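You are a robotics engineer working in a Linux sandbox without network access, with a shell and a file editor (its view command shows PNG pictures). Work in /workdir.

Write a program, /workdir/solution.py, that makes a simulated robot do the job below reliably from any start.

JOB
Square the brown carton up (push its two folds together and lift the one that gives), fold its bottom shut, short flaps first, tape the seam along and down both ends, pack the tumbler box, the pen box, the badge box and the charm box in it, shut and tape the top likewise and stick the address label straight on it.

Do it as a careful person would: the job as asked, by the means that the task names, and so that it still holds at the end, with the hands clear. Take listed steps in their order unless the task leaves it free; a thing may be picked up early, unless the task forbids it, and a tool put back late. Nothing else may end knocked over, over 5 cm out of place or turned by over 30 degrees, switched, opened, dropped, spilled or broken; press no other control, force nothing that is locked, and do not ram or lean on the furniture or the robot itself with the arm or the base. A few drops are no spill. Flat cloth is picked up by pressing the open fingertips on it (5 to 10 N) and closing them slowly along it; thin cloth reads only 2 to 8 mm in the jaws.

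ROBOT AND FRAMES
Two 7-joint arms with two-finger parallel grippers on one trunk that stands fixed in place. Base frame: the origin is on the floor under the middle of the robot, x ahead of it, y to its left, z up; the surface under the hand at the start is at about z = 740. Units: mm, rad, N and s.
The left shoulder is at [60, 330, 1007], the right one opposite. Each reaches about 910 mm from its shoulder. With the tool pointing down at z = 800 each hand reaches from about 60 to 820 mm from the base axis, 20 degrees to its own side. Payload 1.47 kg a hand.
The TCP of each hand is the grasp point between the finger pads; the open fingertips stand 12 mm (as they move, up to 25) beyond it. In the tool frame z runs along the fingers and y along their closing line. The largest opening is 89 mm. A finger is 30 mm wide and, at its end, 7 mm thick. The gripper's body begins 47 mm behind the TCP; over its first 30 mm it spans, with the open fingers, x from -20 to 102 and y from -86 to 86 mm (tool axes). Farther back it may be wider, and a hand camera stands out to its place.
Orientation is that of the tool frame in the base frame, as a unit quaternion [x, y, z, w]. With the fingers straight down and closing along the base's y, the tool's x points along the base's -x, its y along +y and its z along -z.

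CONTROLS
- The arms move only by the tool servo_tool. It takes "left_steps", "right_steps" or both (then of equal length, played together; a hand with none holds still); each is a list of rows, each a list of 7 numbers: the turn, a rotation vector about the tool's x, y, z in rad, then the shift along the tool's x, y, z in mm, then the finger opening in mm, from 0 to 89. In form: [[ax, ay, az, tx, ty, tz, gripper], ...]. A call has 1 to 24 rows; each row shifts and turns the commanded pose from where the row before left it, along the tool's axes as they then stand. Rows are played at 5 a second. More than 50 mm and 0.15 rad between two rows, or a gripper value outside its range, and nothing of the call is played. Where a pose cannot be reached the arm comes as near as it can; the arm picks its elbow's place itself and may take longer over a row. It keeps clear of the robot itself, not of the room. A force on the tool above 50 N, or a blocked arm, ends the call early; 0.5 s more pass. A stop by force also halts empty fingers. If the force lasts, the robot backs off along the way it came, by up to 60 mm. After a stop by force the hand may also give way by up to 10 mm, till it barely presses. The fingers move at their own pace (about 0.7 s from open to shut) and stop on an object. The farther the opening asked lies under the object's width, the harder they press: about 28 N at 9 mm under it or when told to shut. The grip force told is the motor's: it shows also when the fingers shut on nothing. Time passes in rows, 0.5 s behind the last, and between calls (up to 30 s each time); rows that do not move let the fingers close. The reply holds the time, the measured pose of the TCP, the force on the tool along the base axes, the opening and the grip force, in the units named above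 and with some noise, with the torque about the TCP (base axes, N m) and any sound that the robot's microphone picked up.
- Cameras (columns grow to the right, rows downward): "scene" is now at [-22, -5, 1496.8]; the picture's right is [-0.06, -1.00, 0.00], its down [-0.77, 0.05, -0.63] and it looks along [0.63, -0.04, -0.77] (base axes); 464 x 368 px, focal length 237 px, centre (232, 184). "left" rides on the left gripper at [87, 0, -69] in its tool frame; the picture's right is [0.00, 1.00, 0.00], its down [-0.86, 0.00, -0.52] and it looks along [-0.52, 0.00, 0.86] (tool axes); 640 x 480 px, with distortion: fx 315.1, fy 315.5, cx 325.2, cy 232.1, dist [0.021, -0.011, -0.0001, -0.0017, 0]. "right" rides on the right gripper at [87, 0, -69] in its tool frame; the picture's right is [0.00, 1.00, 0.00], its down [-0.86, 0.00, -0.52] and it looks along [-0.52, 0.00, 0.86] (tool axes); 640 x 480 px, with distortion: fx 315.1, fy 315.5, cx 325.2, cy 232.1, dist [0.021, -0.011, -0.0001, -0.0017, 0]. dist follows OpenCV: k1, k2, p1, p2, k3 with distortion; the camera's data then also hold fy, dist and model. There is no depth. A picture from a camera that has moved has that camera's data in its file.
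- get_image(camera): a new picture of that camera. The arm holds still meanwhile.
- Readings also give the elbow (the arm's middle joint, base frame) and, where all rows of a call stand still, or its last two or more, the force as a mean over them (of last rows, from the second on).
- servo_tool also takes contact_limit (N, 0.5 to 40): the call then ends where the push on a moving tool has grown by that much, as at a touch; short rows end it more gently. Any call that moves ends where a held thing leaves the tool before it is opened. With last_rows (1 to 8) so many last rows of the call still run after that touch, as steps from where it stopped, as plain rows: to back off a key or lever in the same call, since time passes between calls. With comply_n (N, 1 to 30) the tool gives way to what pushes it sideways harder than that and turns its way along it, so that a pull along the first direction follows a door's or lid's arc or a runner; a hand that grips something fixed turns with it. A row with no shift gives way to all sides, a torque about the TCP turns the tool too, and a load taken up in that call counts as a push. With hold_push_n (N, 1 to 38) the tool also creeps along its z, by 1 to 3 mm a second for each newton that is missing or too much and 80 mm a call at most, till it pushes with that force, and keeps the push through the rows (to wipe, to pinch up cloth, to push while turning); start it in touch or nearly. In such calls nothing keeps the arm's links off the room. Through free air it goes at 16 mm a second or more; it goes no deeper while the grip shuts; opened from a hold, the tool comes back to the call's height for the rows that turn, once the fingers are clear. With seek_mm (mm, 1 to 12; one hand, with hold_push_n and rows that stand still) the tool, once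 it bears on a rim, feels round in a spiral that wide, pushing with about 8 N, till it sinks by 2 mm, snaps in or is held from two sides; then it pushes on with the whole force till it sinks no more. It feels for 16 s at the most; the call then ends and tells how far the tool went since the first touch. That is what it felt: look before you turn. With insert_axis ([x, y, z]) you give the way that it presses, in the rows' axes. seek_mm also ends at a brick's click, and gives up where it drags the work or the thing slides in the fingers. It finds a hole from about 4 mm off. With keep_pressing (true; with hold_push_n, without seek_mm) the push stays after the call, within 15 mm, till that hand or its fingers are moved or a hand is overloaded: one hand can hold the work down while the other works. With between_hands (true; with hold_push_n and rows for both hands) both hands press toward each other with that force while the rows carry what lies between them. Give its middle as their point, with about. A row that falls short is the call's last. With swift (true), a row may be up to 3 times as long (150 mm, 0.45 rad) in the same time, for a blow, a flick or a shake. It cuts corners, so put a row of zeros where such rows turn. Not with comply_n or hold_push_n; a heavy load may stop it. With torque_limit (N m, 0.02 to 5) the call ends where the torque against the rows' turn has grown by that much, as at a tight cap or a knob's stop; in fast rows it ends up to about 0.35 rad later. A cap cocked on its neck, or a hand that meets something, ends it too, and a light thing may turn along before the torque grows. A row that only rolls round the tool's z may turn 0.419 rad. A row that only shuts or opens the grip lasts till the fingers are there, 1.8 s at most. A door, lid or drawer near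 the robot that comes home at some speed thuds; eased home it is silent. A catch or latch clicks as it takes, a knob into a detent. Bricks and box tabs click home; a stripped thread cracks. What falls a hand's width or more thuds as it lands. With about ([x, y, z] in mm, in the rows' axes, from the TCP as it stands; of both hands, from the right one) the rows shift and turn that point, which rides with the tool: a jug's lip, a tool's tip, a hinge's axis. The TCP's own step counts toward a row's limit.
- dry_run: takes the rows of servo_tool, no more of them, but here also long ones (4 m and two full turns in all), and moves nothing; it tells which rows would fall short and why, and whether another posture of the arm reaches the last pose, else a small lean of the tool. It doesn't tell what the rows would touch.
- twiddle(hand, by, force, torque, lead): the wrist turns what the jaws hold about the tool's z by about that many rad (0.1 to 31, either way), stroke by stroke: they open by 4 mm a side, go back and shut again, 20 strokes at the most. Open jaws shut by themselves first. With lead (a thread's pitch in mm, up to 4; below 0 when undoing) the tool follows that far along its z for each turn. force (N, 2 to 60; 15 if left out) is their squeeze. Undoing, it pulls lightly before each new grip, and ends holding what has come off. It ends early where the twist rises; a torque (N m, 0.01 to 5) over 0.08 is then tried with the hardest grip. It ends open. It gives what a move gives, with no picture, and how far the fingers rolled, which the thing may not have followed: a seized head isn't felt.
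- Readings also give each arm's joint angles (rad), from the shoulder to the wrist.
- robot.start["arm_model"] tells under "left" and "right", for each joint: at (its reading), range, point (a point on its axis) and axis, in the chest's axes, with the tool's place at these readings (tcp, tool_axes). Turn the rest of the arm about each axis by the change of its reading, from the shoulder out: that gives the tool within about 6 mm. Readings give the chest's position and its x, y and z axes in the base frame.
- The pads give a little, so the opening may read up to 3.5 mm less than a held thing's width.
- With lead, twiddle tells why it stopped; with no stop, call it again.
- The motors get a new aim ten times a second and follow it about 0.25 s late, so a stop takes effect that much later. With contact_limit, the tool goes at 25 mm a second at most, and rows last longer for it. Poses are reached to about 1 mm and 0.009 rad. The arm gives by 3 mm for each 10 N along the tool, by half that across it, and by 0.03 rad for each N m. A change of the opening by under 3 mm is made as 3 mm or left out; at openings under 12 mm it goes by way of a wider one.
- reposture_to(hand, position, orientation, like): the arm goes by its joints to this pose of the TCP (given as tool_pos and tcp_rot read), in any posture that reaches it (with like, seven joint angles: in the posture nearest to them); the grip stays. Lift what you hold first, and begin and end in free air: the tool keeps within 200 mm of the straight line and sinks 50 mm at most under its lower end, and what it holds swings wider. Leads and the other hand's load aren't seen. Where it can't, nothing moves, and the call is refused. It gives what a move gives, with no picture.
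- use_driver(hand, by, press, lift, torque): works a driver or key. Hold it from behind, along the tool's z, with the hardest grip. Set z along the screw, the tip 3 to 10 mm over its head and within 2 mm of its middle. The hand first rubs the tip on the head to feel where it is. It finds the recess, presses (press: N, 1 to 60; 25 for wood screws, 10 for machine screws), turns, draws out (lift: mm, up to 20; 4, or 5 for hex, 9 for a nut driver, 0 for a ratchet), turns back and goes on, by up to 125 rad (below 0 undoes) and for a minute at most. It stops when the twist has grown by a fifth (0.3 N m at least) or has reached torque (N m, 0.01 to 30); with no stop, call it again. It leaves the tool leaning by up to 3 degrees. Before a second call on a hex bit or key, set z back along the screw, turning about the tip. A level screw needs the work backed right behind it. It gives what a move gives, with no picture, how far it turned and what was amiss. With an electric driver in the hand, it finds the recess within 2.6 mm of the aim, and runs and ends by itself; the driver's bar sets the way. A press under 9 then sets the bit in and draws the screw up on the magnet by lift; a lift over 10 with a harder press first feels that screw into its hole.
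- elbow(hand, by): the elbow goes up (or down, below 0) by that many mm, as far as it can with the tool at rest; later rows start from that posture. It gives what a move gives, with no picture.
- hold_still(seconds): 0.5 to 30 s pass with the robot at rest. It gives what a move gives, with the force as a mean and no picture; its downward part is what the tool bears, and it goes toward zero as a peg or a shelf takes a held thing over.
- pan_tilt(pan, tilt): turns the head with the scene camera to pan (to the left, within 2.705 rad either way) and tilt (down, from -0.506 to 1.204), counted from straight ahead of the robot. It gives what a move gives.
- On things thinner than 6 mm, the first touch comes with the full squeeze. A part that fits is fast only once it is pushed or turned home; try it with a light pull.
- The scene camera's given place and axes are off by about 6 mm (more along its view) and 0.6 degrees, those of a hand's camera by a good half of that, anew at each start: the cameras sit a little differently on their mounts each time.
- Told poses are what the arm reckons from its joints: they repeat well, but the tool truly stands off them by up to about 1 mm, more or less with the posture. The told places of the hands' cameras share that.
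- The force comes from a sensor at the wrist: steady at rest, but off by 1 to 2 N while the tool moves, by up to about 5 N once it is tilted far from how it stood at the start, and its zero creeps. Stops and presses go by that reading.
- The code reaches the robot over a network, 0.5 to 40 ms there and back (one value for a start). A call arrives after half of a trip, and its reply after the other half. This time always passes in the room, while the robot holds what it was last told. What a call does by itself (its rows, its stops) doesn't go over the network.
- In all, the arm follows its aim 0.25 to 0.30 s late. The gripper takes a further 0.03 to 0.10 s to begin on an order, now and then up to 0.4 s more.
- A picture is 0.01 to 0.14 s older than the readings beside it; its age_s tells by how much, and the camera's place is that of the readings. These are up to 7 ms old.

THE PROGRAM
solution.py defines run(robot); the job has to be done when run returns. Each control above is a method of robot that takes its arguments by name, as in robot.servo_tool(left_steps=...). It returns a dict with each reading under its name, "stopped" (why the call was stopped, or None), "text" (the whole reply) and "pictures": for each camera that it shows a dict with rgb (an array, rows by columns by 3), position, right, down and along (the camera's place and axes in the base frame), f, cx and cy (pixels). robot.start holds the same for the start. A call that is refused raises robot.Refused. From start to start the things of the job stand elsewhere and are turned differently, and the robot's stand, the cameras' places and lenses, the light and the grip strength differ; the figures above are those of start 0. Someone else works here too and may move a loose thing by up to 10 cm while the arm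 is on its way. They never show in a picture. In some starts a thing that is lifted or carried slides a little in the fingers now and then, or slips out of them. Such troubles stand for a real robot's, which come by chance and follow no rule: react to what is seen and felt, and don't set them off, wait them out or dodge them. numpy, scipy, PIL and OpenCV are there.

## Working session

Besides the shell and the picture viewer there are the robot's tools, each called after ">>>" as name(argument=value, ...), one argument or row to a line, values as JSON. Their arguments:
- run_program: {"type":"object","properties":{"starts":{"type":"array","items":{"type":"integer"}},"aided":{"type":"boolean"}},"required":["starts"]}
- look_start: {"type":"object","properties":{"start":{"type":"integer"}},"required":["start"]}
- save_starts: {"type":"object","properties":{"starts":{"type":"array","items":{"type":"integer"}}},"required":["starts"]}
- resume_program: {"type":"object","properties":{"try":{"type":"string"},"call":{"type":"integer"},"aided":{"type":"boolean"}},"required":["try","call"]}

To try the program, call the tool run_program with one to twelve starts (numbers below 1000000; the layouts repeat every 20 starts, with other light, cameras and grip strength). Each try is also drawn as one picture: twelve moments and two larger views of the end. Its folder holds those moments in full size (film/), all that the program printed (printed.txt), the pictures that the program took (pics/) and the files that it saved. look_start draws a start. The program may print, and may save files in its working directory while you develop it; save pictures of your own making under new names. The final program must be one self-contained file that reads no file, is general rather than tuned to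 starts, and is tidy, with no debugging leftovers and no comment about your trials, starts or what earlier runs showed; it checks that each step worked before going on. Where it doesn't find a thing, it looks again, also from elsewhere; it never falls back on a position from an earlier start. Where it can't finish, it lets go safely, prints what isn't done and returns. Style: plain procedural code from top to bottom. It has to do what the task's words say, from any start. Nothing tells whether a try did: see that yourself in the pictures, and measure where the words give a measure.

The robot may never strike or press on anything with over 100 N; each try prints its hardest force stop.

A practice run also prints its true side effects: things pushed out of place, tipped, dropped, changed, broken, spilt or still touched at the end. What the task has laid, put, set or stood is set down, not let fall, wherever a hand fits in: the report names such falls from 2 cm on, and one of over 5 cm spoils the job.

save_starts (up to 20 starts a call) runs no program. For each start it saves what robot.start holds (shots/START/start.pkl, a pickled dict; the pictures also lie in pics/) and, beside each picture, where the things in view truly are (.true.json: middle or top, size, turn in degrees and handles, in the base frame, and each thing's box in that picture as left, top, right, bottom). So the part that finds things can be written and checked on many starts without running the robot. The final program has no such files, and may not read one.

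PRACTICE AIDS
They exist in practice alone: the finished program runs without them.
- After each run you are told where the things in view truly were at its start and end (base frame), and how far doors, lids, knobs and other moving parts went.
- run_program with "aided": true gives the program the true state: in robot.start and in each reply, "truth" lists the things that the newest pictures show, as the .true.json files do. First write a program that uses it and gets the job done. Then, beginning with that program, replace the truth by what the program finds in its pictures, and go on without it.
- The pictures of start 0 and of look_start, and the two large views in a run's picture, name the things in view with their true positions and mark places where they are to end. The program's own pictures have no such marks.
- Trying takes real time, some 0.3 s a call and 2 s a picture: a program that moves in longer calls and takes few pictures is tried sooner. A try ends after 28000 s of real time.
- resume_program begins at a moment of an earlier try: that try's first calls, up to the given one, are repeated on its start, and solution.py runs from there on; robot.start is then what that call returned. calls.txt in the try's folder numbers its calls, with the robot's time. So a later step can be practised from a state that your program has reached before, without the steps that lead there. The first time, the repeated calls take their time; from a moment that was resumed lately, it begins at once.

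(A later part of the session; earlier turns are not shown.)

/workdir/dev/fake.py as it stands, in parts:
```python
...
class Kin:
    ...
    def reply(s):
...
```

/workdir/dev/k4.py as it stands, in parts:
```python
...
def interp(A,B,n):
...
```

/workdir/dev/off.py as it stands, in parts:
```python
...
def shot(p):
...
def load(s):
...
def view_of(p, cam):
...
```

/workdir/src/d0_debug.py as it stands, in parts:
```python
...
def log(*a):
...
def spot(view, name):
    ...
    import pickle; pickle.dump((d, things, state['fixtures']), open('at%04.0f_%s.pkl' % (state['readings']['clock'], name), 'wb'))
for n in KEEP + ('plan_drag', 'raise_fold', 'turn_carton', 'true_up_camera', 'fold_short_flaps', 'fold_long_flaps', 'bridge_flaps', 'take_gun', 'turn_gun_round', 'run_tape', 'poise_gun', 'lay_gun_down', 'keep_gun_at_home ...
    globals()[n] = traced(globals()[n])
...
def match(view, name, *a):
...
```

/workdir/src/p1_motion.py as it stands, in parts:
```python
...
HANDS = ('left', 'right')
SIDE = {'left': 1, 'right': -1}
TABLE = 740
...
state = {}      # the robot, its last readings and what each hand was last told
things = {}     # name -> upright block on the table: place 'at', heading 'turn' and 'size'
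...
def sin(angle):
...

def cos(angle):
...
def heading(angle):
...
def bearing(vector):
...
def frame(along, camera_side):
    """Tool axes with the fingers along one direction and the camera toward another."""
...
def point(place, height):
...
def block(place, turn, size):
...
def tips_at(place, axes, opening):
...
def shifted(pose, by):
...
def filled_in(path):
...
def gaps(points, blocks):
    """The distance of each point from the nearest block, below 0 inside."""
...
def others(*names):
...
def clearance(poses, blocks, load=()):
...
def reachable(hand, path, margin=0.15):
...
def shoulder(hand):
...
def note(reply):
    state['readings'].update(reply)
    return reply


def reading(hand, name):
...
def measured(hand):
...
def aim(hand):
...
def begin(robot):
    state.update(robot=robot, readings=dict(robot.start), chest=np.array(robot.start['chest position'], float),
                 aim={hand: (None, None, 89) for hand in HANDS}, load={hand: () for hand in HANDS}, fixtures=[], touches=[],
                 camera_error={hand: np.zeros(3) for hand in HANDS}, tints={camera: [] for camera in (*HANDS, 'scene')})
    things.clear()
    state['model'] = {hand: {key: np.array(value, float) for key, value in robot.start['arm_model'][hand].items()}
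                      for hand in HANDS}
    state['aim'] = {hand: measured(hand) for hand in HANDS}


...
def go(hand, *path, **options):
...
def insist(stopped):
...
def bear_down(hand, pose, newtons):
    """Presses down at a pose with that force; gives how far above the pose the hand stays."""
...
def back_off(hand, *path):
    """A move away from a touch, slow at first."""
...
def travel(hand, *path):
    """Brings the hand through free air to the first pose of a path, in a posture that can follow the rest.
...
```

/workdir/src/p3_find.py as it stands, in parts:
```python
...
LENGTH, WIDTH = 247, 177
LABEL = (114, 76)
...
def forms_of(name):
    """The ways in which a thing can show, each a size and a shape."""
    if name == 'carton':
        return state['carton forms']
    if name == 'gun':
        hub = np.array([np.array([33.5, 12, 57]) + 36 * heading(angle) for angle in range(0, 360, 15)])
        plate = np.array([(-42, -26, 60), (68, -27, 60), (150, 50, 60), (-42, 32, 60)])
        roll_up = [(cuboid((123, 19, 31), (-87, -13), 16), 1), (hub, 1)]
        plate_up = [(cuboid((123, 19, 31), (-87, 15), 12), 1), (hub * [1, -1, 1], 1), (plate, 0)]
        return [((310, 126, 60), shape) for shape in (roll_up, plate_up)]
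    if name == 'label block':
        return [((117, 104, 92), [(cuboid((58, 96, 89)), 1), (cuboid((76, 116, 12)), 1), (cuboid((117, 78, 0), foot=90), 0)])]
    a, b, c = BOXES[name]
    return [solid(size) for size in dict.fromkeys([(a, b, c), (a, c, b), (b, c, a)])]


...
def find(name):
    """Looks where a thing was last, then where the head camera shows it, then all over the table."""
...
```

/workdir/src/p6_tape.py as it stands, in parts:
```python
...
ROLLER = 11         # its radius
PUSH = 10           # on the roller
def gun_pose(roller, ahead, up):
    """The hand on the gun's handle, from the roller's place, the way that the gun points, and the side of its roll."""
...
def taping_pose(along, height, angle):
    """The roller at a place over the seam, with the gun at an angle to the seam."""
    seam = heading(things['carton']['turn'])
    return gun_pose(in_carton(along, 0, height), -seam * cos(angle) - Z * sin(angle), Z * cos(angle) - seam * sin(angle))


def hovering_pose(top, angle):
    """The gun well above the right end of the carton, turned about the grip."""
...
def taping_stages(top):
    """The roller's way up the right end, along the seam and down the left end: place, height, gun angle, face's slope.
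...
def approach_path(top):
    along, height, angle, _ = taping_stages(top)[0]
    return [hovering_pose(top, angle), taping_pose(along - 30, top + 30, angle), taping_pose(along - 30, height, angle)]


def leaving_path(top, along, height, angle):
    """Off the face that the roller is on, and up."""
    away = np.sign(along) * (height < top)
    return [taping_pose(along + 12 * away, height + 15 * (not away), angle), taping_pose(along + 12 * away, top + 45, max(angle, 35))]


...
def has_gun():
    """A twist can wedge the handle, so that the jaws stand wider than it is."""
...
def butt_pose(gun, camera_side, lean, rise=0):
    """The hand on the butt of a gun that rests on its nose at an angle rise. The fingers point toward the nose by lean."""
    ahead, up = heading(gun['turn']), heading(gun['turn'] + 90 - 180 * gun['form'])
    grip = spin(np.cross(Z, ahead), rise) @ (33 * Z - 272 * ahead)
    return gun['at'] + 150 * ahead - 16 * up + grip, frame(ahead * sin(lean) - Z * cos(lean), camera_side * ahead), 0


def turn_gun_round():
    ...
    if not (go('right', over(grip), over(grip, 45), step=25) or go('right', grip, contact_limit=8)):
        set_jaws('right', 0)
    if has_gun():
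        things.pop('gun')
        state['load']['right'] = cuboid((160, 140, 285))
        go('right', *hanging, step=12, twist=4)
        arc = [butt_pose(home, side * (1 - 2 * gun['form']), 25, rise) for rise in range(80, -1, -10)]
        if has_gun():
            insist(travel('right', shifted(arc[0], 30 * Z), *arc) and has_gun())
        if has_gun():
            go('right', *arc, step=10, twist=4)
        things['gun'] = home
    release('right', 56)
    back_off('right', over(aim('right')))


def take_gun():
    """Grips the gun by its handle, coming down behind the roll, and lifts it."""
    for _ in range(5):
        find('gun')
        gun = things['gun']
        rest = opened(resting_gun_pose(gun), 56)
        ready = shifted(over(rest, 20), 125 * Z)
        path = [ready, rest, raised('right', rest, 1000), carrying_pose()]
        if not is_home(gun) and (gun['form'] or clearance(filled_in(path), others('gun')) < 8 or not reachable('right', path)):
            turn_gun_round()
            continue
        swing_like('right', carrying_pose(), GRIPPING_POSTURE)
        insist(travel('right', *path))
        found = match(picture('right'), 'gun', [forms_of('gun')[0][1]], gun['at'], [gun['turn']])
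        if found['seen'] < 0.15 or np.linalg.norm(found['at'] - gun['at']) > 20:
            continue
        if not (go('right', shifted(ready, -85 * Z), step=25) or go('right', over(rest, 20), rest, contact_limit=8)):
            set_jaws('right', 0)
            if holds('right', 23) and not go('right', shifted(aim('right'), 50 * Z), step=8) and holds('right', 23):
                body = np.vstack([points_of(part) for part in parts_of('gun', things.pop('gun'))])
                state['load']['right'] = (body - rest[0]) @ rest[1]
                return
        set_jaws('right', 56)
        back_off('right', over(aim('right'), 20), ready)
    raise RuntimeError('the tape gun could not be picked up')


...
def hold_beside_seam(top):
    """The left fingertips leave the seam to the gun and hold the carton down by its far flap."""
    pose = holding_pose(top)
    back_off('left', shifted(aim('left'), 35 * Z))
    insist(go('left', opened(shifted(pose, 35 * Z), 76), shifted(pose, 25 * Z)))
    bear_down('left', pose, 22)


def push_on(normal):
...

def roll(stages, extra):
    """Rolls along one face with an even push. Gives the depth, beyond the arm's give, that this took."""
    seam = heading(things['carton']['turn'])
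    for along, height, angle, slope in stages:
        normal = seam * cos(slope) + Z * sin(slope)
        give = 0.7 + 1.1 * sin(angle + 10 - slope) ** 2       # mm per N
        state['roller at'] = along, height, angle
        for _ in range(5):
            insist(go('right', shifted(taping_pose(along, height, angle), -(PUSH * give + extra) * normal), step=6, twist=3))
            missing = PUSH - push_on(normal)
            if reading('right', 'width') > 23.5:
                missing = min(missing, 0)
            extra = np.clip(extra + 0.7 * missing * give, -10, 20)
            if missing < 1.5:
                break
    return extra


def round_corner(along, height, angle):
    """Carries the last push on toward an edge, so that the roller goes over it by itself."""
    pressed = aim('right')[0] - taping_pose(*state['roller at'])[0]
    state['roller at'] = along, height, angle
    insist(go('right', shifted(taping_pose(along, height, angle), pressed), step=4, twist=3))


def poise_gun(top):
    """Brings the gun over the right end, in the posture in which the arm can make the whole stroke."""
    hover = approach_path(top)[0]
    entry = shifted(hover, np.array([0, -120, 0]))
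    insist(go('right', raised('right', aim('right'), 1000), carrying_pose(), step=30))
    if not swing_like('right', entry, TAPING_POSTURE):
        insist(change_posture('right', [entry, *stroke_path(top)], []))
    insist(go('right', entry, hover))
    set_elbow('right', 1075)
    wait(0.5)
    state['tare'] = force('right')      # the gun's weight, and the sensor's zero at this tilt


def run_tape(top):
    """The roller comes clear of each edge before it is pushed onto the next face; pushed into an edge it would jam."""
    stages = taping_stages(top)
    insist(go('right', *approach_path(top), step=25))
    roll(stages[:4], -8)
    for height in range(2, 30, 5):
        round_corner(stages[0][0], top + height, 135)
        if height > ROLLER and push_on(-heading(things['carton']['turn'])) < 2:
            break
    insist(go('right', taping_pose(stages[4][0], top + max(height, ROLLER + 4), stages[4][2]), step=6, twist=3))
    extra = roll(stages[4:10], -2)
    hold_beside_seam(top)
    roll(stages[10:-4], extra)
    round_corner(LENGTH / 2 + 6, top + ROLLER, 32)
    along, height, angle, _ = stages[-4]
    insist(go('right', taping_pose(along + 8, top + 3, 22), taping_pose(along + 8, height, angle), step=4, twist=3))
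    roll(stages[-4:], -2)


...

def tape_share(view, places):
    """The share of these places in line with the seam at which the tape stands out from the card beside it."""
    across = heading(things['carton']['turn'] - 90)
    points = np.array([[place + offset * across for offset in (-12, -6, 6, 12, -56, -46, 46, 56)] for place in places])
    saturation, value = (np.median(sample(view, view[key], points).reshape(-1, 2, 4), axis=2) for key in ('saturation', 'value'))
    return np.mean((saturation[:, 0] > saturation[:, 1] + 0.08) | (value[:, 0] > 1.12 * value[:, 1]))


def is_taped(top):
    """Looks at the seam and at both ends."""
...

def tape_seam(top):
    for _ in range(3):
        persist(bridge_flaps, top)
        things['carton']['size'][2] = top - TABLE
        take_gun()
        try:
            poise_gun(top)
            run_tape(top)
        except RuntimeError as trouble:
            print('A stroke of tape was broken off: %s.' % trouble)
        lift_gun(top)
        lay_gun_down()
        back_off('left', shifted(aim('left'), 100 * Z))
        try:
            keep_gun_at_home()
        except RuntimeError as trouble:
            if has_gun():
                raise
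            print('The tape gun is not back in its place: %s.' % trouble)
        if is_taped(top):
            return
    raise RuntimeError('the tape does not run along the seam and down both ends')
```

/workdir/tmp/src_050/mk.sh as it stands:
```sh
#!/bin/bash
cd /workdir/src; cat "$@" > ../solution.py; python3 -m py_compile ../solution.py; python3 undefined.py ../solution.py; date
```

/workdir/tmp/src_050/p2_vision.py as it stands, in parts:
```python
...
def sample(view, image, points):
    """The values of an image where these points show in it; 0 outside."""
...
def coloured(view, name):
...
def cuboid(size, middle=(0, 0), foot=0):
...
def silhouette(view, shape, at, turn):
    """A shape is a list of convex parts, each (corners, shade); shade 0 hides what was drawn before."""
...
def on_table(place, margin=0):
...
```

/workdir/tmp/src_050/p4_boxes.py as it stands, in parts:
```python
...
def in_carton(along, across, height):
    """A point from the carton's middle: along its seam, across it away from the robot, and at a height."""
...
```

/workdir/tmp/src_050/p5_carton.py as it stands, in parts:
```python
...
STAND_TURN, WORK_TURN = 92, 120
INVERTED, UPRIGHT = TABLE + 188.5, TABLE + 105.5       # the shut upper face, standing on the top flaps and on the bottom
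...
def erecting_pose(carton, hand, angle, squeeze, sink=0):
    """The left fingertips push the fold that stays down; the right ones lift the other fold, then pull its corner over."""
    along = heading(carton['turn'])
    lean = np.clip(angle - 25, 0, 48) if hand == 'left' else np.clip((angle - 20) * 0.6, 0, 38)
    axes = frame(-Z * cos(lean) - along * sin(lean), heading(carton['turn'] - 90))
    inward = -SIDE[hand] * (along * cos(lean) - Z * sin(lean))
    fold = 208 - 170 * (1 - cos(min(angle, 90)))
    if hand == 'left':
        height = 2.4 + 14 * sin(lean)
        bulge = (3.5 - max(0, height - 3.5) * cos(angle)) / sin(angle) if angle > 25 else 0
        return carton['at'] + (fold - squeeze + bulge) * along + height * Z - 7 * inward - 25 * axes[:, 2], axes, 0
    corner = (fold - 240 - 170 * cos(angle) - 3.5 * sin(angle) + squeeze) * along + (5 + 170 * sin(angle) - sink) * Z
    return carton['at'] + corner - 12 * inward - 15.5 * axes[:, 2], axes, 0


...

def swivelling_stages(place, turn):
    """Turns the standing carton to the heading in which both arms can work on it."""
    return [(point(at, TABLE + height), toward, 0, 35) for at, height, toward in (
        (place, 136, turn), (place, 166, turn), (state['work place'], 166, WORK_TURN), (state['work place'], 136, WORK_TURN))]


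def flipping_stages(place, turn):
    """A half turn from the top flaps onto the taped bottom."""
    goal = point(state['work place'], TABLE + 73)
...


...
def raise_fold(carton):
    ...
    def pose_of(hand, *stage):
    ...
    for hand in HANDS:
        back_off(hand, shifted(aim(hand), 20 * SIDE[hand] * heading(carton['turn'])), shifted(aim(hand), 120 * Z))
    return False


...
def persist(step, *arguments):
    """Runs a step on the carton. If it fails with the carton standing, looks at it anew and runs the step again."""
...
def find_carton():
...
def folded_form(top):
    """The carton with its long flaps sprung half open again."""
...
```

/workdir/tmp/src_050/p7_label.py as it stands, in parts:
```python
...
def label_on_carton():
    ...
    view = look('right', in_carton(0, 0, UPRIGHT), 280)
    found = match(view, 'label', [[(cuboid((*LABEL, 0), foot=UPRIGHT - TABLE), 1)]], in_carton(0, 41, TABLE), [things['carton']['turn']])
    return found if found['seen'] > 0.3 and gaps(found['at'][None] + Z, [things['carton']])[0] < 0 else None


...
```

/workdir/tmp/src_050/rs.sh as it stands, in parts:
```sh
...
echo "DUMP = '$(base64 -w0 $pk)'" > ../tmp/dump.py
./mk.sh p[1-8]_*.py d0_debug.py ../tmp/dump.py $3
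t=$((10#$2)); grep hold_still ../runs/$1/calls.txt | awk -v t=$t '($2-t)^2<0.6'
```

```bash
cd /workdir/src && python3 - <<'EOF'
def sub(f, old, new, n=1):
    p = open(f).read(); assert p.count(old) >= 1, (f, old); open(f, 'w').write(p.replace(old, new) if n == 0 else p.replace(old, new, n))
def between_(f, a, b, new):
    p = open(f).read(); i = p.index(a); j = p.index(b, i) if b else len(p); open(f, 'w').write(p[:i] + new + p[j:])

# sounds
sub('p1_motion.py', """    state['readings'].update(reply)
    return reply""", """    state['readings'].update(reply)
    state['rips'] += len(re.findall(r'\\brip\\b', reply['text']))     # the sound of tape coming off its roll
    return reply""")
sub('p1_motion.py', "fixtures=[], touches=[],\n                 camera_error", "fixtures=[], touches=[],\n                 rips=0, slide=0, camera_error")
sub('p1_motion.py', "camera_error={hand: np.zeros(3) for hand in HANDS}, tints=", "camera_error={hand: np.zeros(3) for hand in HANDS},\n                 tints=")

# gun forms
sub('p3_find.py', """        return [((310, 126, 60), shape) for shape in (roll_up, plate_up)]
""", """        on_edge = [(cuboid((123, 31, 22), foot=8), 1)]       # the handle alone
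        return [((310, 126, 60), shape) for shape in ([roll_up, plate_up, on_edge] if 'gun home' in state else [roll_up])]
""")

# folds
sub('p5_carton.py', "height = 2.4 + 14 * sin(lean)", "height = np.interp(angle, [10, 25], [-0.3, 2.4]) + 14 * sin(lean)")
sub('p5_carton.py', """        back_off(hand, shifted(aim(hand), 20 * SIDE[hand] * heading(carton['turn'])), shifted(aim(hand), 120 * Z))
""", """        away = 20 * SIDE[hand] * heading(carton['turn']) + 20 * (hand == 'left') * Z
        back_off(hand, shifted(aim(hand), away), shifted(aim(hand), away + 120 * Z))
""")
between_('p5_carton.py', "def swivelling_stages", "def flipping_stages", '''def swivelling_stages(place, turn, grip=136):
    """Turns the standing carton to the heading in which both arms can work on it."""
    return [(point(at, TABLE + grip + height), toward, 0, 35) for at, height, toward in (
        (place, 0, turn), (place, 30, turn), (state['work place'], 30, WORK_TURN), (state['work place'], 0, WORK_TURN))]


''')
p = open('p5_carton.py').read() + '''

def centre_carton(top):
    """Brings the folded carton back to the work place if it has been pushed off it."""
    carton = things['carton']
    if np.linalg.norm(carton['at'] - state['work place']) > 14 or abs(carton['turn'] - WORK_TURN) > 4:
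        persist(turn_carton, lambda *placing: swivelling_stages(*placing, 136 if top == INVERTED else 73), folded_form(top))
        find_carton()
'''
open('p5_carton.py', 'w').write(p)

# label
sub('p7_label.py', """    found = match(view, 'label', [[(cuboid((*LABEL, 0), foot=UPRIGHT - TABLE), 1)]], in_carton(0, 41, TABLE), [things['carton']['turn']])
""", """    top_face, label = ([(cuboid((*size, 0), foot=UPRIGHT - TABLE), 1)] for size in ((LENGTH - 4, WIDTH - 4), LABEL))
    view['value'] *= silhouette(view, top_face, things['carton']['at'], things['carton']['turn'])      # the table is white too
    found = match(view, 'label', [label], in_carton(0, 41, TABLE), [things['carton']['turn']])
""")

# tape
f = 'p6_tape.py'
sub(f, """    seam = heading(things['carton']['turn'])
    return gun_pose(in_carton(along, 0, height), -seam * cos(angle) - Z * sin(angle), Z * cos(angle) - seam * sin(angle))
""", """    seam = heading(things['carton']['turn'])
    ahead = -seam * cos(angle) - Z * sin(angle)
    return gun_pose(in_carton(along, 0, height) - state['slide'] * ahead, ahead, Z * cos(angle) - seam * sin(angle))
""")
sub(f, "taping_pose(along - 30, top + 30, angle)", "taping_pose(along - 30, top + 50, angle)")
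sub(f, '"""Off the face that the roller is on, and up."""', '"""Off the face that the roller is on, and up. A level gun would bring the wrist against the left shoulder."""')
sub(f, "rise) @ (33 * Z - 272 * ahead)", "rise) @ (33 * Z - (262 + rise / 4) * ahead)")
sub(f, "            go('right', *arc, step=10, twist=4)\n", "            go('right', *arc, step=10, twist=4, contact_limit=9)\n")
sub(f, "shifted(arc[0], 30 * Z), *arc) and has_gun())", "shifted(arc[0], 25 * Z), *arc) and has_gun())")
sub(f, '''def take_gun():
    """Grips the gun by its handle, coming down behind the roll, and lifts it."""
    for _ in range(5):
        find('gun')
        gun = things['gun']
''', '''def tip_gun_over(view):
    """Pushes a gun that stands on its edge onto its side. Its roll is sought at both ends of the handle."""
    handle = things['gun']
    ahead = max(heading(handle['turn']), -heading(handle['turn']), key=lambda way: sample(
        view, coloured(view, 'tape'), handle['at'] + 70 * Z + np.linspace(80, 130, 12)[:, None] * way).sum())
    middle = handle['at'] + 120 * ahead
    things['gun'] = block(handle['at'] + 87 * ahead, bearing(ahead), handle['size'])
    for way, side in itertools.product((np.cross(Z, ahead), np.cross(ahead, Z)), (ahead, -ahead)):
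        path = [tips_at(middle + offset * way + height * Z, frame(-Z, side), 0)
                for offset, height in ((-60, 180), (-60, 80), (35, 80), (35, 180))]
        if (on_table(middle + 110 * way) and gaps((middle + 70 * way)[None], others('gun'))[0] > 50
                and clearance(filled_in(path), others('gun')) > 8 and reachable('right', path)):
            insist(travel('right', *path))
            go('right', *path[1:3], contact_limit=10)
            return back_off('right', shifted(aim('right'), 100 * Z))
    raise RuntimeError('there is no room to lay the tape gun on its side')


def take_gun():
    """Grips the gun by its handle, coming down behind the roll, and lifts it."""
    for _ in range(6):
        view = find('gun')
        gun = things['gun']
        if gun['form'] == 2:
            tip_gun_over(view)
            continue
''')
sub(f, """                state['load']['right'] = (body - rest[0]) @ rest[1]
""", """                state['load']['right'], state['slide'] = (body - rest[0]) @ rest[1], 0
""")
sub(f, """    bear_down('left', pose, 22)
""", """    bear_down('left', pose, 22)
    go('left', shifted(aim('left'), 6 * heading(things['carton']['turn']) - 2 * Z), step=3)       # against the roller's last push
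""")
between_(f, "def roll(stages, extra):", "def round_corner", '''def roll(stages, extra):
    """Rolls along one face with an even push. Gives the depth, beyond the arm's give, that this took."""
    seam = heading(things['carton']['turn'])
    for along, height, angle, slope in stages:
        normal = seam * cos(slope) + Z * sin(slope)
        give = 0.7 + 1.1 * sin(angle + 10 - slope) ** 2       # mm per N
        state['roller at'] = along, height, angle
        for _ in range(5):
            insist(go('right', shifted(taping_pose(along, height, angle), -(PUSH * give + extra) * normal), step=6, twist=3))
            missing = PUSH - push_on(normal)
            if reading('right', 'width') > 23.5:
                missing = min(missing, 0)
            extra += 0.7 * missing * give
            if abs(extra) > 20 or reading('right', 'width') > 28:
                raise RuntimeError('the gun or the carton has shifted')
            if missing < 1.5:
                break
    return extra


def allow_for_slide(extra):
    """A roller that meets the carton early shows that the gun has slid forward in the jaws."""
    early = max(0, -3 - extra)
    state['slide'] += early
    if state['slide'] > 28:
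        raise RuntimeError('the gun has slid too far in the jaws')
    return extra + early


def check_tape_runs():
    """The tape does not take under a roller that stands askew."""
    if not state['rips']:
        raise RuntimeError('no tape comes off the roll')
    state['rips'] = 0


''')
between_(f, "def run_tape(top):", "def tape_share", '''def touch_right_end(top):
    """Comes down beside the right end and feels for it with the roller. Gives how much farther it is than it seemed."""
    along, height, angle, _ = taping_stages(top)[0]
    hover, above, beside = approach_path(top)
    insist(go('right', hover, above, step=25))
    state['roller at'], state['rips'] = (along - 30, height, angle), 0
    insist(go('right', beside, contact_limit=7))
    go('right', taping_pose(along + 12, height, angle), step=3, contact_limit=4)
    return (measured('right')[0] - taping_pose(along, height, angle)[0]) @ heading(things['carton']['turn'])


def run_tape(top):
    """The roller comes clear of each edge before it is pushed onto the next face; pushed into an edge it would jam."""
    stages = taping_stages(top)
    roll(stages[:4], allow_for_slide(touch_right_end(top)) - 5)
    for height in range(2, 40, 5):
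        round_corner(stages[0][0], top + height, 135)
        if height > ROLLER and push_on(-heading(things['carton']['turn'])) < 2:
            break
    check_tape_runs()
    insist(go('right', taping_pose(stages[4][0], top + max(height, ROLLER + 4), stages[4][2]), step=6, twist=3))
    extra = allow_for_slide(roll(stages[4:10], -2))
    check_tape_runs()
    hold_beside_seam(top)
    allow_for_slide(roll(stages[10:-4], extra))
    check_tape_runs()
    round_corner(LENGTH / 2 + 6, top + ROLLER, 32)
    along, height, angle, _ = stages[-4]
    insist(go('right', taping_pose(along + 8, top + 3, 22), taping_pose(along + 8, height, angle), step=4, twist=3))
    roll(stages[-4:], -2)


def lift_gun(top):
    """Draws the gun off the carton, which cuts the tape, and takes it back above it, under the left arm."""
    if 'roller at' in state:
        along, height, angle = state.pop('roller at')
        offset = measured('right')[0] - taping_pose(along, height, angle)[0]
        path = [shifted(pose, point(offset, max(0, offset[2]))) for pose in leaving_path(top, along, height, angle)]
        if back_off('right', *path):
            go('right', taping_pose(along + 6 * np.sign(along), top + 60, max(angle, 50)), step=10, twist=4)
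        go('right', taping_pose(min(along, -60), top + 90, max(angle, 35)), hovering_pose(top, 60))


''')
sub(f, """def tape_seam(top):
    for _ in range(3):
        persist(bridge_flaps, top)
""", """def tape_seam(top):
    for _ in range(7):
        persist(bridge_flaps, top)
""")
sub(f, """        if is_taped(top):
            return
    raise""", """        if is_taped(top):
            return
        centre_carton(top)
    raise""")
sub('d0_debug.py', "'turn_gun_round', 'run_tape'", "'turn_gun_round', 'tip_gun_over', 'touch_right_end', 'allow_for_slide', 'centre_carton', 'run_tape'")
EOF
./mk.sh p[1-8]_*.py; cd ../dev; cat > g16.py <<'EOF'
exec(open('off.py').read())
import re
for d in sys.argv[1:]:
    s = int(d.split('start')[1]); load(s); state['gun home'] = 1
    for line in open('/workdir/runs/%s/log.txt' % d):
        m = re.match(r'\d+ SPOT (v\d+) gun (.*)', line)
        if not m or 'true' not in m[2]: continue
        p = '/workdir/runs/%s/%s.png' % (d, m[1]); c = shot(p); v = view_of(p, c['camera']); t0 = time.time(); f = spot(v, 'gun'); x = ''
        if f and f['form'] == 2: x = [sample(v, coloured(v, 'tape'), f['at'] + 70 * Z + np.linspace(80, 130, 12)[:, None] * w * heading(f['turn'])).sum() for w in (1, -1)]
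        print(d, m[1], c['camera'], f and '%s %.1f form %d %s' % (f['at'][:2], f['turn'], f['form'], 'clear' if f['clear'] else 'UNCLEAR'), x, '|', m[2].split('true')[1][:40])
EOF
export OMP_NUM_THREADS=1; python3 g16.py 053_start109 050_start102 > ../tmp/a.txt & python3 g16.py 050_start113 053_start118 > ../tmp/b.txt; wait; cat ../tmp/a.txt ../tmp/b.txt | cut -c10-150
```

```text
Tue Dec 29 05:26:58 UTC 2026
109 v01 scene [ 529.2 -660.7] -6.1 form 0 clear  |  [533.0, -657.0, 769.0] -7.0
109 v02 right [ 538.5 -658.1] -6.3 form 0 clear  |  [533.0, -657.0, 769.0] -7.0
109 v03 right [ 538.  -658.2] -6.3 form 0 clear  |  [533.0, -657.0, 769.0] -7.0
109 v05 right [ 454.2 -742.1] 161.8 form 2 clear [np.float32(0.0), np.float32(12.0)] |  [529.0, -768.0, 786.0] -16.0
109 v06 right [ 453.6 -744.4] 165.0 form 2 clear [np.float32(0.0), np.float32(12.0)] |  [529.0, -768.0, 786.0] -16.0
109 v07 right [ 450.9 -741.3] 163.9 form 2 clear [np.float32(0.0), np.float32(9.0)] |  [529.0, -768.0, 786.0] -16.0
109 v08 right [ 450.6 -744.7] 163.9 form 2 clear [np.float32(0.0), np.float32(10.0)] |  [529.0, -768.0, 786.0] -16.0
109 v09 scene [ 447.5 -747.1] -17.2 form 2 clear [np.float32(8.8125), np.float32(0.0)] |  [529.0, -768.0, 786.0] -16.0
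109 v10 right [ 453.6 -745.1] -15.5 form 2 clear [np.float32(8.470703), np.float32(0.0)] |  [529.0, -768.0, 786.0] -16.0
109 v11 right [ 453.8 -743. ] -14.5 form 2 clear [np.float32(11.28125), np.float32(0.0)] |  [529.0, -768.0, 786.0] -16.0
109 v12 right [ 452.2 -741.7] 164.4 form 2 clear [np.float32(0.0), np.float32(10.0)] |  [529.0, -768.0, 786.0] -16.0
109 v13 right [ 451.2 -744.9] 164.4 form 2 clear [np.float32(0.0), np.float32(10.734375)] |  [529.0, -768.0, 786.0] -16.0
109 v14 left None  |  [529.0, -768.0, 786.0] -16.0
109 v15 left None  |  [529.0, -768.0, 786.0] -16.0
109 v17 right [ 452.4 -743.3] -15.5 form 2 clear [np.float32(9.921875), np.float32(0.0)] |  [529.0, -768.0, 786.0] -16.0
109 v18 right [ 452.1 -741.1] 163.5 form 2 clear [np.float32(0.0), np.float32(9.375)] |  [529.0, -768.0, 786.0] -16.0
109 v19 right [ 450.1 -745.2] 164.4 form 2 clear [np.float32(0.0), np.float32(9.1875)] |  [529.0, -768.0, 786.0] -16.0
109 v21 right [ 363.  -709.8] 156.0 form 0 UNCLEAR  |  [529.0, -768.0, 786.0] -16.0
109 v22 right [ 451.5 -742.9] -15.5 form 2 clear [np.float32(8.0), np.float32(0.0)] |  [529.0, -768.0, 786.0] -16.0
109 v23 right [ 449.3 -742. ] 164.4 form 2 clear [np.float32(0.0), np.float32(8.984375)] |  [529.0, -768.0, 786.0] -16.0
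109 v24 right [ 451.6 -745.6] 164.4 form 2 clear [np.float32(0.0), np.float32(9.947266)] |  [529.0, -768.0, 786.0] -16.0
109 v25 right [ 452.5 -741.9] -16.4 form 2 clear [np.float32(0.0), np.float32(0.0)] |  [529.0, -768.0, 786.0] -16.0
109 v26 right [ 452.3 -744.9] -16.0 form 2 clear [np.float32(11.65625), np.float32(0.0)] |  [529.0, -768.0, 786.0] -16.0
109 v27 right [ 452.1 -742. ] -15.5 form 2 clear [np.float32(10.0), np.float32(0.0)] |  [529.0, -768.0, 786.0] -16.0
109 v28 right [ 451.1 -744.9] 164.4 form 2 clear [np.float32(0.0), np.float32(11.0)] |  [529.0, -768.0, 786.0] -16.0
102 v01 scene [ 536.2 -526.1] -4.0 form 0 UNCLEAR  |  [536.0, -523.0, 769.0] -5.0
102 v02 right [ 539.1 -524.5] 355.4 form 0 clear  |  [536.0, -523.0, 769.0] -5.0
102 v16 right [ 527.7 -527.1] -5.2 form 0 UNCLEAR  |  [536.0, -523.0, 769.0] -5.0
102 v17 right [ 543.4 -527.9] -4.0 form 0 clear  |  [539.0, -526.0, 769.0] -5.0
102 v41 right [ 530.5 -530.2] -5.0 form 0 UNCLEAR  |  [539.0, -526.0, 769.0] -5.0
102 v42 right [ 552.4 -531. ] -3.6 form 0 clear  |  [548.0, -529.0, 769.0] -4.0
113 v01 scene [ 590.4 -648.4] 3.6 form 0 UNCLEAR  |  [583.0, -649.0, 769.0] 3.0
113 v02 right [ 587.9 -654.3] 4.0 form 0 clear  |  [583.0, -649.0, 769.0] 3.0
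113 v17 right [ 574.4 -652.9] 4.2 form 0 UNCLEAR  |  [583.0, -649.0, 769.0] 3.0
113 v18 right [ 527.1 -718.1] 37.8 form 1 clear  |  [526.0, -721.0, 767.0] 38.0
113 v19 scene [ 451.5 -758.3] 43.0 form 2 UNCLEAR [np.float32(0.0), np.float32(0.0)] |  [526.0, -721.0, 767.0] 38.0
113 v20 right [ 524.5 -716.4] 38.1 form 1 clear  |  [525.0, -719.0, 767.0] 38.0
113 v21 left None  |  [523.0, -718.0, 768.0] 37.0
113 v22 left None  |  [524.0, -719.0, 767.0] 37.0
113 v25 right [ 519.6 -713.7] 37.5 form 1 UNCLEAR  |  [520.0, -716.0, 768.0] 37.0
113 v26 right [ 521.4 -716.5] 36.4 form 1 clear  |  [520.0, -716.0, 767.0] 37.0
113 v27 right [ 519.1 -714.1] 37.6 form 1 clear  |  [520.0, -716.0, 767.0] 37.0
113 v43 scene [ 430.9 -633.2] 18.2 form 1 clear  |  [432.0, -638.0, 767.0] 21.0
113 v44 right [ 432.8 -637. ] 21.1 form 1 clear  |  [432.0, -639.0, 767.0] 21.0
113 v45 left None  |  [431.0, -637.0, 767.0] 21.0
113 v46 left None  |  [430.0, -636.0, 767.0] 21.0
113 v48 right [ 429.2 -628.9] 22.1 form 1 clear  |  [429.0, -633.0, 767.0] 20.0
113 v49 right [ 428.8 -626.5] 21.1 form 1 clear  |  [428.0, -633.0, 767.0] 20.0
113 v50 right [ 427.3 -630.6] 380.4 form 1 clear  |  [427.0, -631.0, 767.0] 20.0
113 v51 right [ 426.1 -628.1] 381.0 form 1 clear  |  [426.0, -632.0, 767.0] 20.0
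113 v52 right [ 425.8 -626.2] 20.4 form 1 clear  |  [425.0, -630.0, 767.0] 20.0
118 v02 right [ 681.2 -514.4] 32.0 form 0 clear  |  [675.0, -512.0, 769.0] 31.0
118 v03 right [ 680.7 -514.4] 31.5 form 0 clear  |  [675.0, -512.0, 769.0] 31.0
118 v05 right [ 699.9 -509.1] 32.2 form 0 clear  |  [694.0, -506.0, 769.0] 32.0
118 v07 right [ 673.8 -521.5] 32.9 form 1 clear  |  [674.0, -523.0, 767.0] 33.0
118 v08 right [ 674.8 -521.2] 32.9 form 1 clear  |  [674.0, -523.0, 767.0] 33.0
118 v10 right [ 691.6 -502.6] 30.5 form 0 clear  |  [686.0, -500.0, 769.0] 30.0
118 v12 right [ 688.9 -517.9] 32.0 form 0 clear  |  [683.0, -515.0, 769.0] 31.0
```

```bash
cd /workdir; ls; ls src dev; wc -l src/*.py; cat src/mk.sh; cat dev/all.sh; cat dev/fake.py
```

```text
__pycache__
dev
pics
runs
shots
solution.py
src
start0
tmp
dev:
all.sh
b1.py
b2.py
b3.py
b4.py
b5.py
b6.py
base0.py
chk.sh
cs.py
e1.py
e10.py
e11.py
e12.py
e13.py
e14.py
e15.py
e16.py
e17.py
e18.py
e19.py
e2.py
e20.py
e21.py
e22.py
e23.py
e24.py
e3.py
e4.py
e5.py
e6.py
e7.py
e8.py
e9.py
fake.py
g1.py
g10.py
g11.py
g12.py
g13.py
g14.py
g15.py
g16.py
g2.py
g3.py
g4.py
g5.py
g6.py
g7.py
g8.py
g9.py
geo.py
h1.py
h10.py
h11.py
h2.py
h3.py
h4.py
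h5.py
h6.py
h7.py
h8.py
h9.py
k1.py
k2.py
k3.py
k4.py
k5.py
k6.py
k7.py
k8.py
k9.py
kin.py
kin2.py
lay.py
lib.py
maps.py
mont.py
off.py
r1.py
r2.py
r3.py
r4.py
r5.py
r6.py
t.py
v1.py
v2.py
v3.py
w1.py
w2.py
w3.py
w4.py
w5.py
world.py

src:
d0_debug.py
mk.sh
p1_motion.py
p2_vision.py
p3_find.py
p4_boxes.py
p5_carton.py
p6_tape.py
p7_label.py
p8_run.py
rs.sh
t1.py
undefined.py
   99 src/d0_debug.py
  473 src/p1_motion.py
  145 src/p2_vision.py
  153 src/p3_find.py
  297 src/p4_boxes.py
  355 src/p5_carton.py
  364 src/p6_tape.py
   86 src/p7_label.py
   38 src/p8_run.py
   32 src/t1.py
   24 src/undefined.py
 2066 total
#!/bin/bash
cd /workdir/src; cat "$@" > ../solution.py; python3 -m py_compile ../solution.py; python3 undefined.py ../solution.py; date
#!/bin/bash
cd /workdir/dev; export OMP_NUM_THREADS=1; (python3 fake.py 0 1 2 3 4 5 6 7 8 9 > ../tmp/f0.txt 2>&1 &  python3 fake.py 10 11 12 13 14 15 16 17 18 19 > ../tmp/f1.txt 2>&1; wait); cat ../tmp/f0.txt ../tmp/f1.txt | sed 's/The carton is packed, taped and labelled./OK/; s/Not done.*//; s/the \(left\|right\) arm/\1/g; s/change_posture/cp/g' | grep -v "^   sim" | cut -c1-400
exec(open('world.py').read())
import copy, traceback
REAL = dict(globals())
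class Kin:
    class Refused(Exception): pass
    def __init__(s, start):
        s.start = start; s.q = {h: np.array(start[h + '_joint angles'], float)[None] for h in HANDS}; s.w = {h: 89 for h in HANDS}; s.t = 0; s.cmd = {}
    def reply(s):
        r = {'stopped': None, 'text': '', 'clock': s.t}
        for h in HANDS:
            p, a, j, _ = arm_chain(h, s.q[h])
            r.update({h + '_tool_pos': p[0], h + '_tcp_rot': Rotation.from_matrix(a[0]).as_quat(), h + '_joint angles': s.q[h][0], h + '_elbow': j[0, 3],
                      h + '_contact_force': np.zeros(3), h + '_width': s.w[h], h + '_finger_force': 20})
        return r
    def servo_tool(s, left_steps=None, right_steps=None, **k):
        for h, rows in (('left', left_steps), ('right', right_steps)):
            if not rows: continue
            assert len(rows) <= 24
            p, a, _, _ = arm_chain(h, s.q[h]); p, a = p[0], a[0]
            for r in rows:
                assert np.linalg.norm(r[:3]) <= 0.15 and np.linalg.norm(r[3:6]) <= 50 and 0 <= r[6] <= 89, r
                p = p + a @ r[3:6]; a = a @ Rotation.from_rotvec(r[:3]).as_matrix(); s.w[h] = r[6]
                s.q[h], miss, _ = solve_arm(h, (p, a), s.q[h], 4)
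        s.t += 0.2 * len(left_steps or right_steps) + 0.6
        return s.reply()
    def elbow(s, hand, by): return s.reply()
    def dry_run(s, **k):
        rows = list(k.values())[0]; r = np.array(rows); assert 0 < len(rows) <= 24 and np.linalg.norm(r[:, :3], axis=1).sum() < 12 and np.linalg.norm(r[:, 3:6], axis=1).sum() < 3900
        return {"text": ""}
    def hold_still(s, seconds): s.t += seconds; return s.reply()
    def reposture_to(s, hand, position, like, orientation): s.q[hand] = np.array(like)[None]; s.t += 4; print('P' + hand[0], end=' '); return s.reply()
_move = move
def move(paths, *a, **k):
    r = _move(paths, *a, **k)
    if r: print('[%s: %s]' % ('<'.join(f.name for f in traceback.extract_stack()[-2:-6:-1] if f.name != 'go'), r), end=' ')
    return r
_cp = change_posture
def change_posture(*a):
    n = len(a[2]); r = _cp(*a)
    if len(a[2]) == n: r0, r = r, 'no posture'
    else: r0 = r
    if r and 'no posture' in r: print('[%s: %s]' % ('<'.join(f.name for f in traceback.extract_stack()[-3:-6:-1]), r), end=' ')
    if r and 'no posture' in r and os.environ.get('V'):
        hand, path, _ = a; print('\n  at', aim(hand)[0], reading(hand, 'joint angles'), 'clear now %.0f' % clearance([aim(hand)], others(), state['load'][hand]), 'to', path[0][0], len(path))
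        height = max(TABLE + max(170, things['carton']['size'][2]) + 100, TABLE + 100 + np.linalg.norm(np.reshape(state['load'][hand], (-1, 3)), axis=1).max(initial=0))
        print('  path alone %.2f' % max(postures_for(hand, path, 200)[1], default=-9))
        for entry in [raised(hand, path[0], height), raised(hand, (np.array([380, 400 * SIDE[hand], height]), *path[0][1:]), height)]:
            q, sc = postures_for(hand, way_over(hand, entry, path[0]) + path[1:]); print('  entry', entry[0], len(q), (sc > 0.05).sum(), 'best %.2f' % max(sc, default=-9), 'swing', sorted(round(swing_room(hand, x)) for x in q[sc > 0.05])[-4:])
    return r0
def picture(c): return None
def spot(view, name): return dict(copy.deepcopy(things[name]), clear=True, form=0) if name != 'carton' else dict(things[name], size=np.array(state['carton forms'][0][0], float), clear=True, form=0)
def find_flat_carton():
    if 'goal' in state: things['carton'] = state.pop('goal')
    state['carton forms'] = [solid(FLAT)]; find('carton')
_pd = plan_drag
def plan_drag(c): w, p = _pd(c); state['goal'] = w[-1]; print('drag', end=' '); return w, p
def holds(h, w): return True
def has_gun(): return True
_sl = swing_like
def swing_like(*a):
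    r = _sl(*a)
    if not r: print('[no room<%s]' % sys._getframe(1).f_code.co_name, reading(a[0], 'joint angles'), aim(a[0])[0].round(), [round(swing_room(a[0], solve_arm(a[0], shifted(a[1], h * Z), a[2][None], 30)[0][0])) for h in (0, 100, 200)], end=' ')
    return r
def push_on(*a): return PUSH if sys._getframe(1).f_code.co_name == 'roll' else 0
def tape_share(*a): return 1
def sample(*a): return np.array([99])
def coloured(*a): return 0
def match(view, name, shapes, at, turns): return dict(at=at, turn=turns[0], seen=1)
def bear_down(h, pose, n): go(h, pose); return 0
def lower(h, pose): go(h, pose); return 0
def force(h):
    n = sys._getframe(1).f_code.co_name, sys._getframe(2).f_code.co_name
    return -5 * heading(things['carton']['turn']) if 'raise_fold' in n else 10 * SIDE[h] * Y if 'turn_carton' in n else np.zeros(3)
def survey(): [park(h) for h in HANDS]
_carry = carry
def carry(name, hand, *a): print('%s:%s' % (hand[0], name[:3]), *([a[0], a[1]['at'][:2], round(a[1]['turn'])] if os.environ.get('B') else []), end=' '); return _carry(name, hand, *a)
_begin = begin
FAKE = dict(globals())
for s in map(int, sys.argv[1:]):
    DROOP = 12 * (s % 2); begin = _begin
    globals().update({n: REAL[n] for n in ('picture', 'spot', 'sample', 'coloured', 'match')}); world(s); globals().update({n: FAKE[n] for n in ('picture', 'spot', 'sample', 'coloured', 'match')}); t0 = time.time(); k = Kin(state['robot'].start); state['robot'] = k; state['readings'].update(k.reply()); state['aim'] = {h: (*measured(h)[:2], 89) for h in HANDS}
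    for key in ('gun home', 'roller at', 'goal', 'carton held'): state.pop(key, None)
    def begin(r): pass
    print(s, end=': '); run(k); print('   sim %.0f cpu %.0f' % (k.t, time.time() - t0), flush=True)
```

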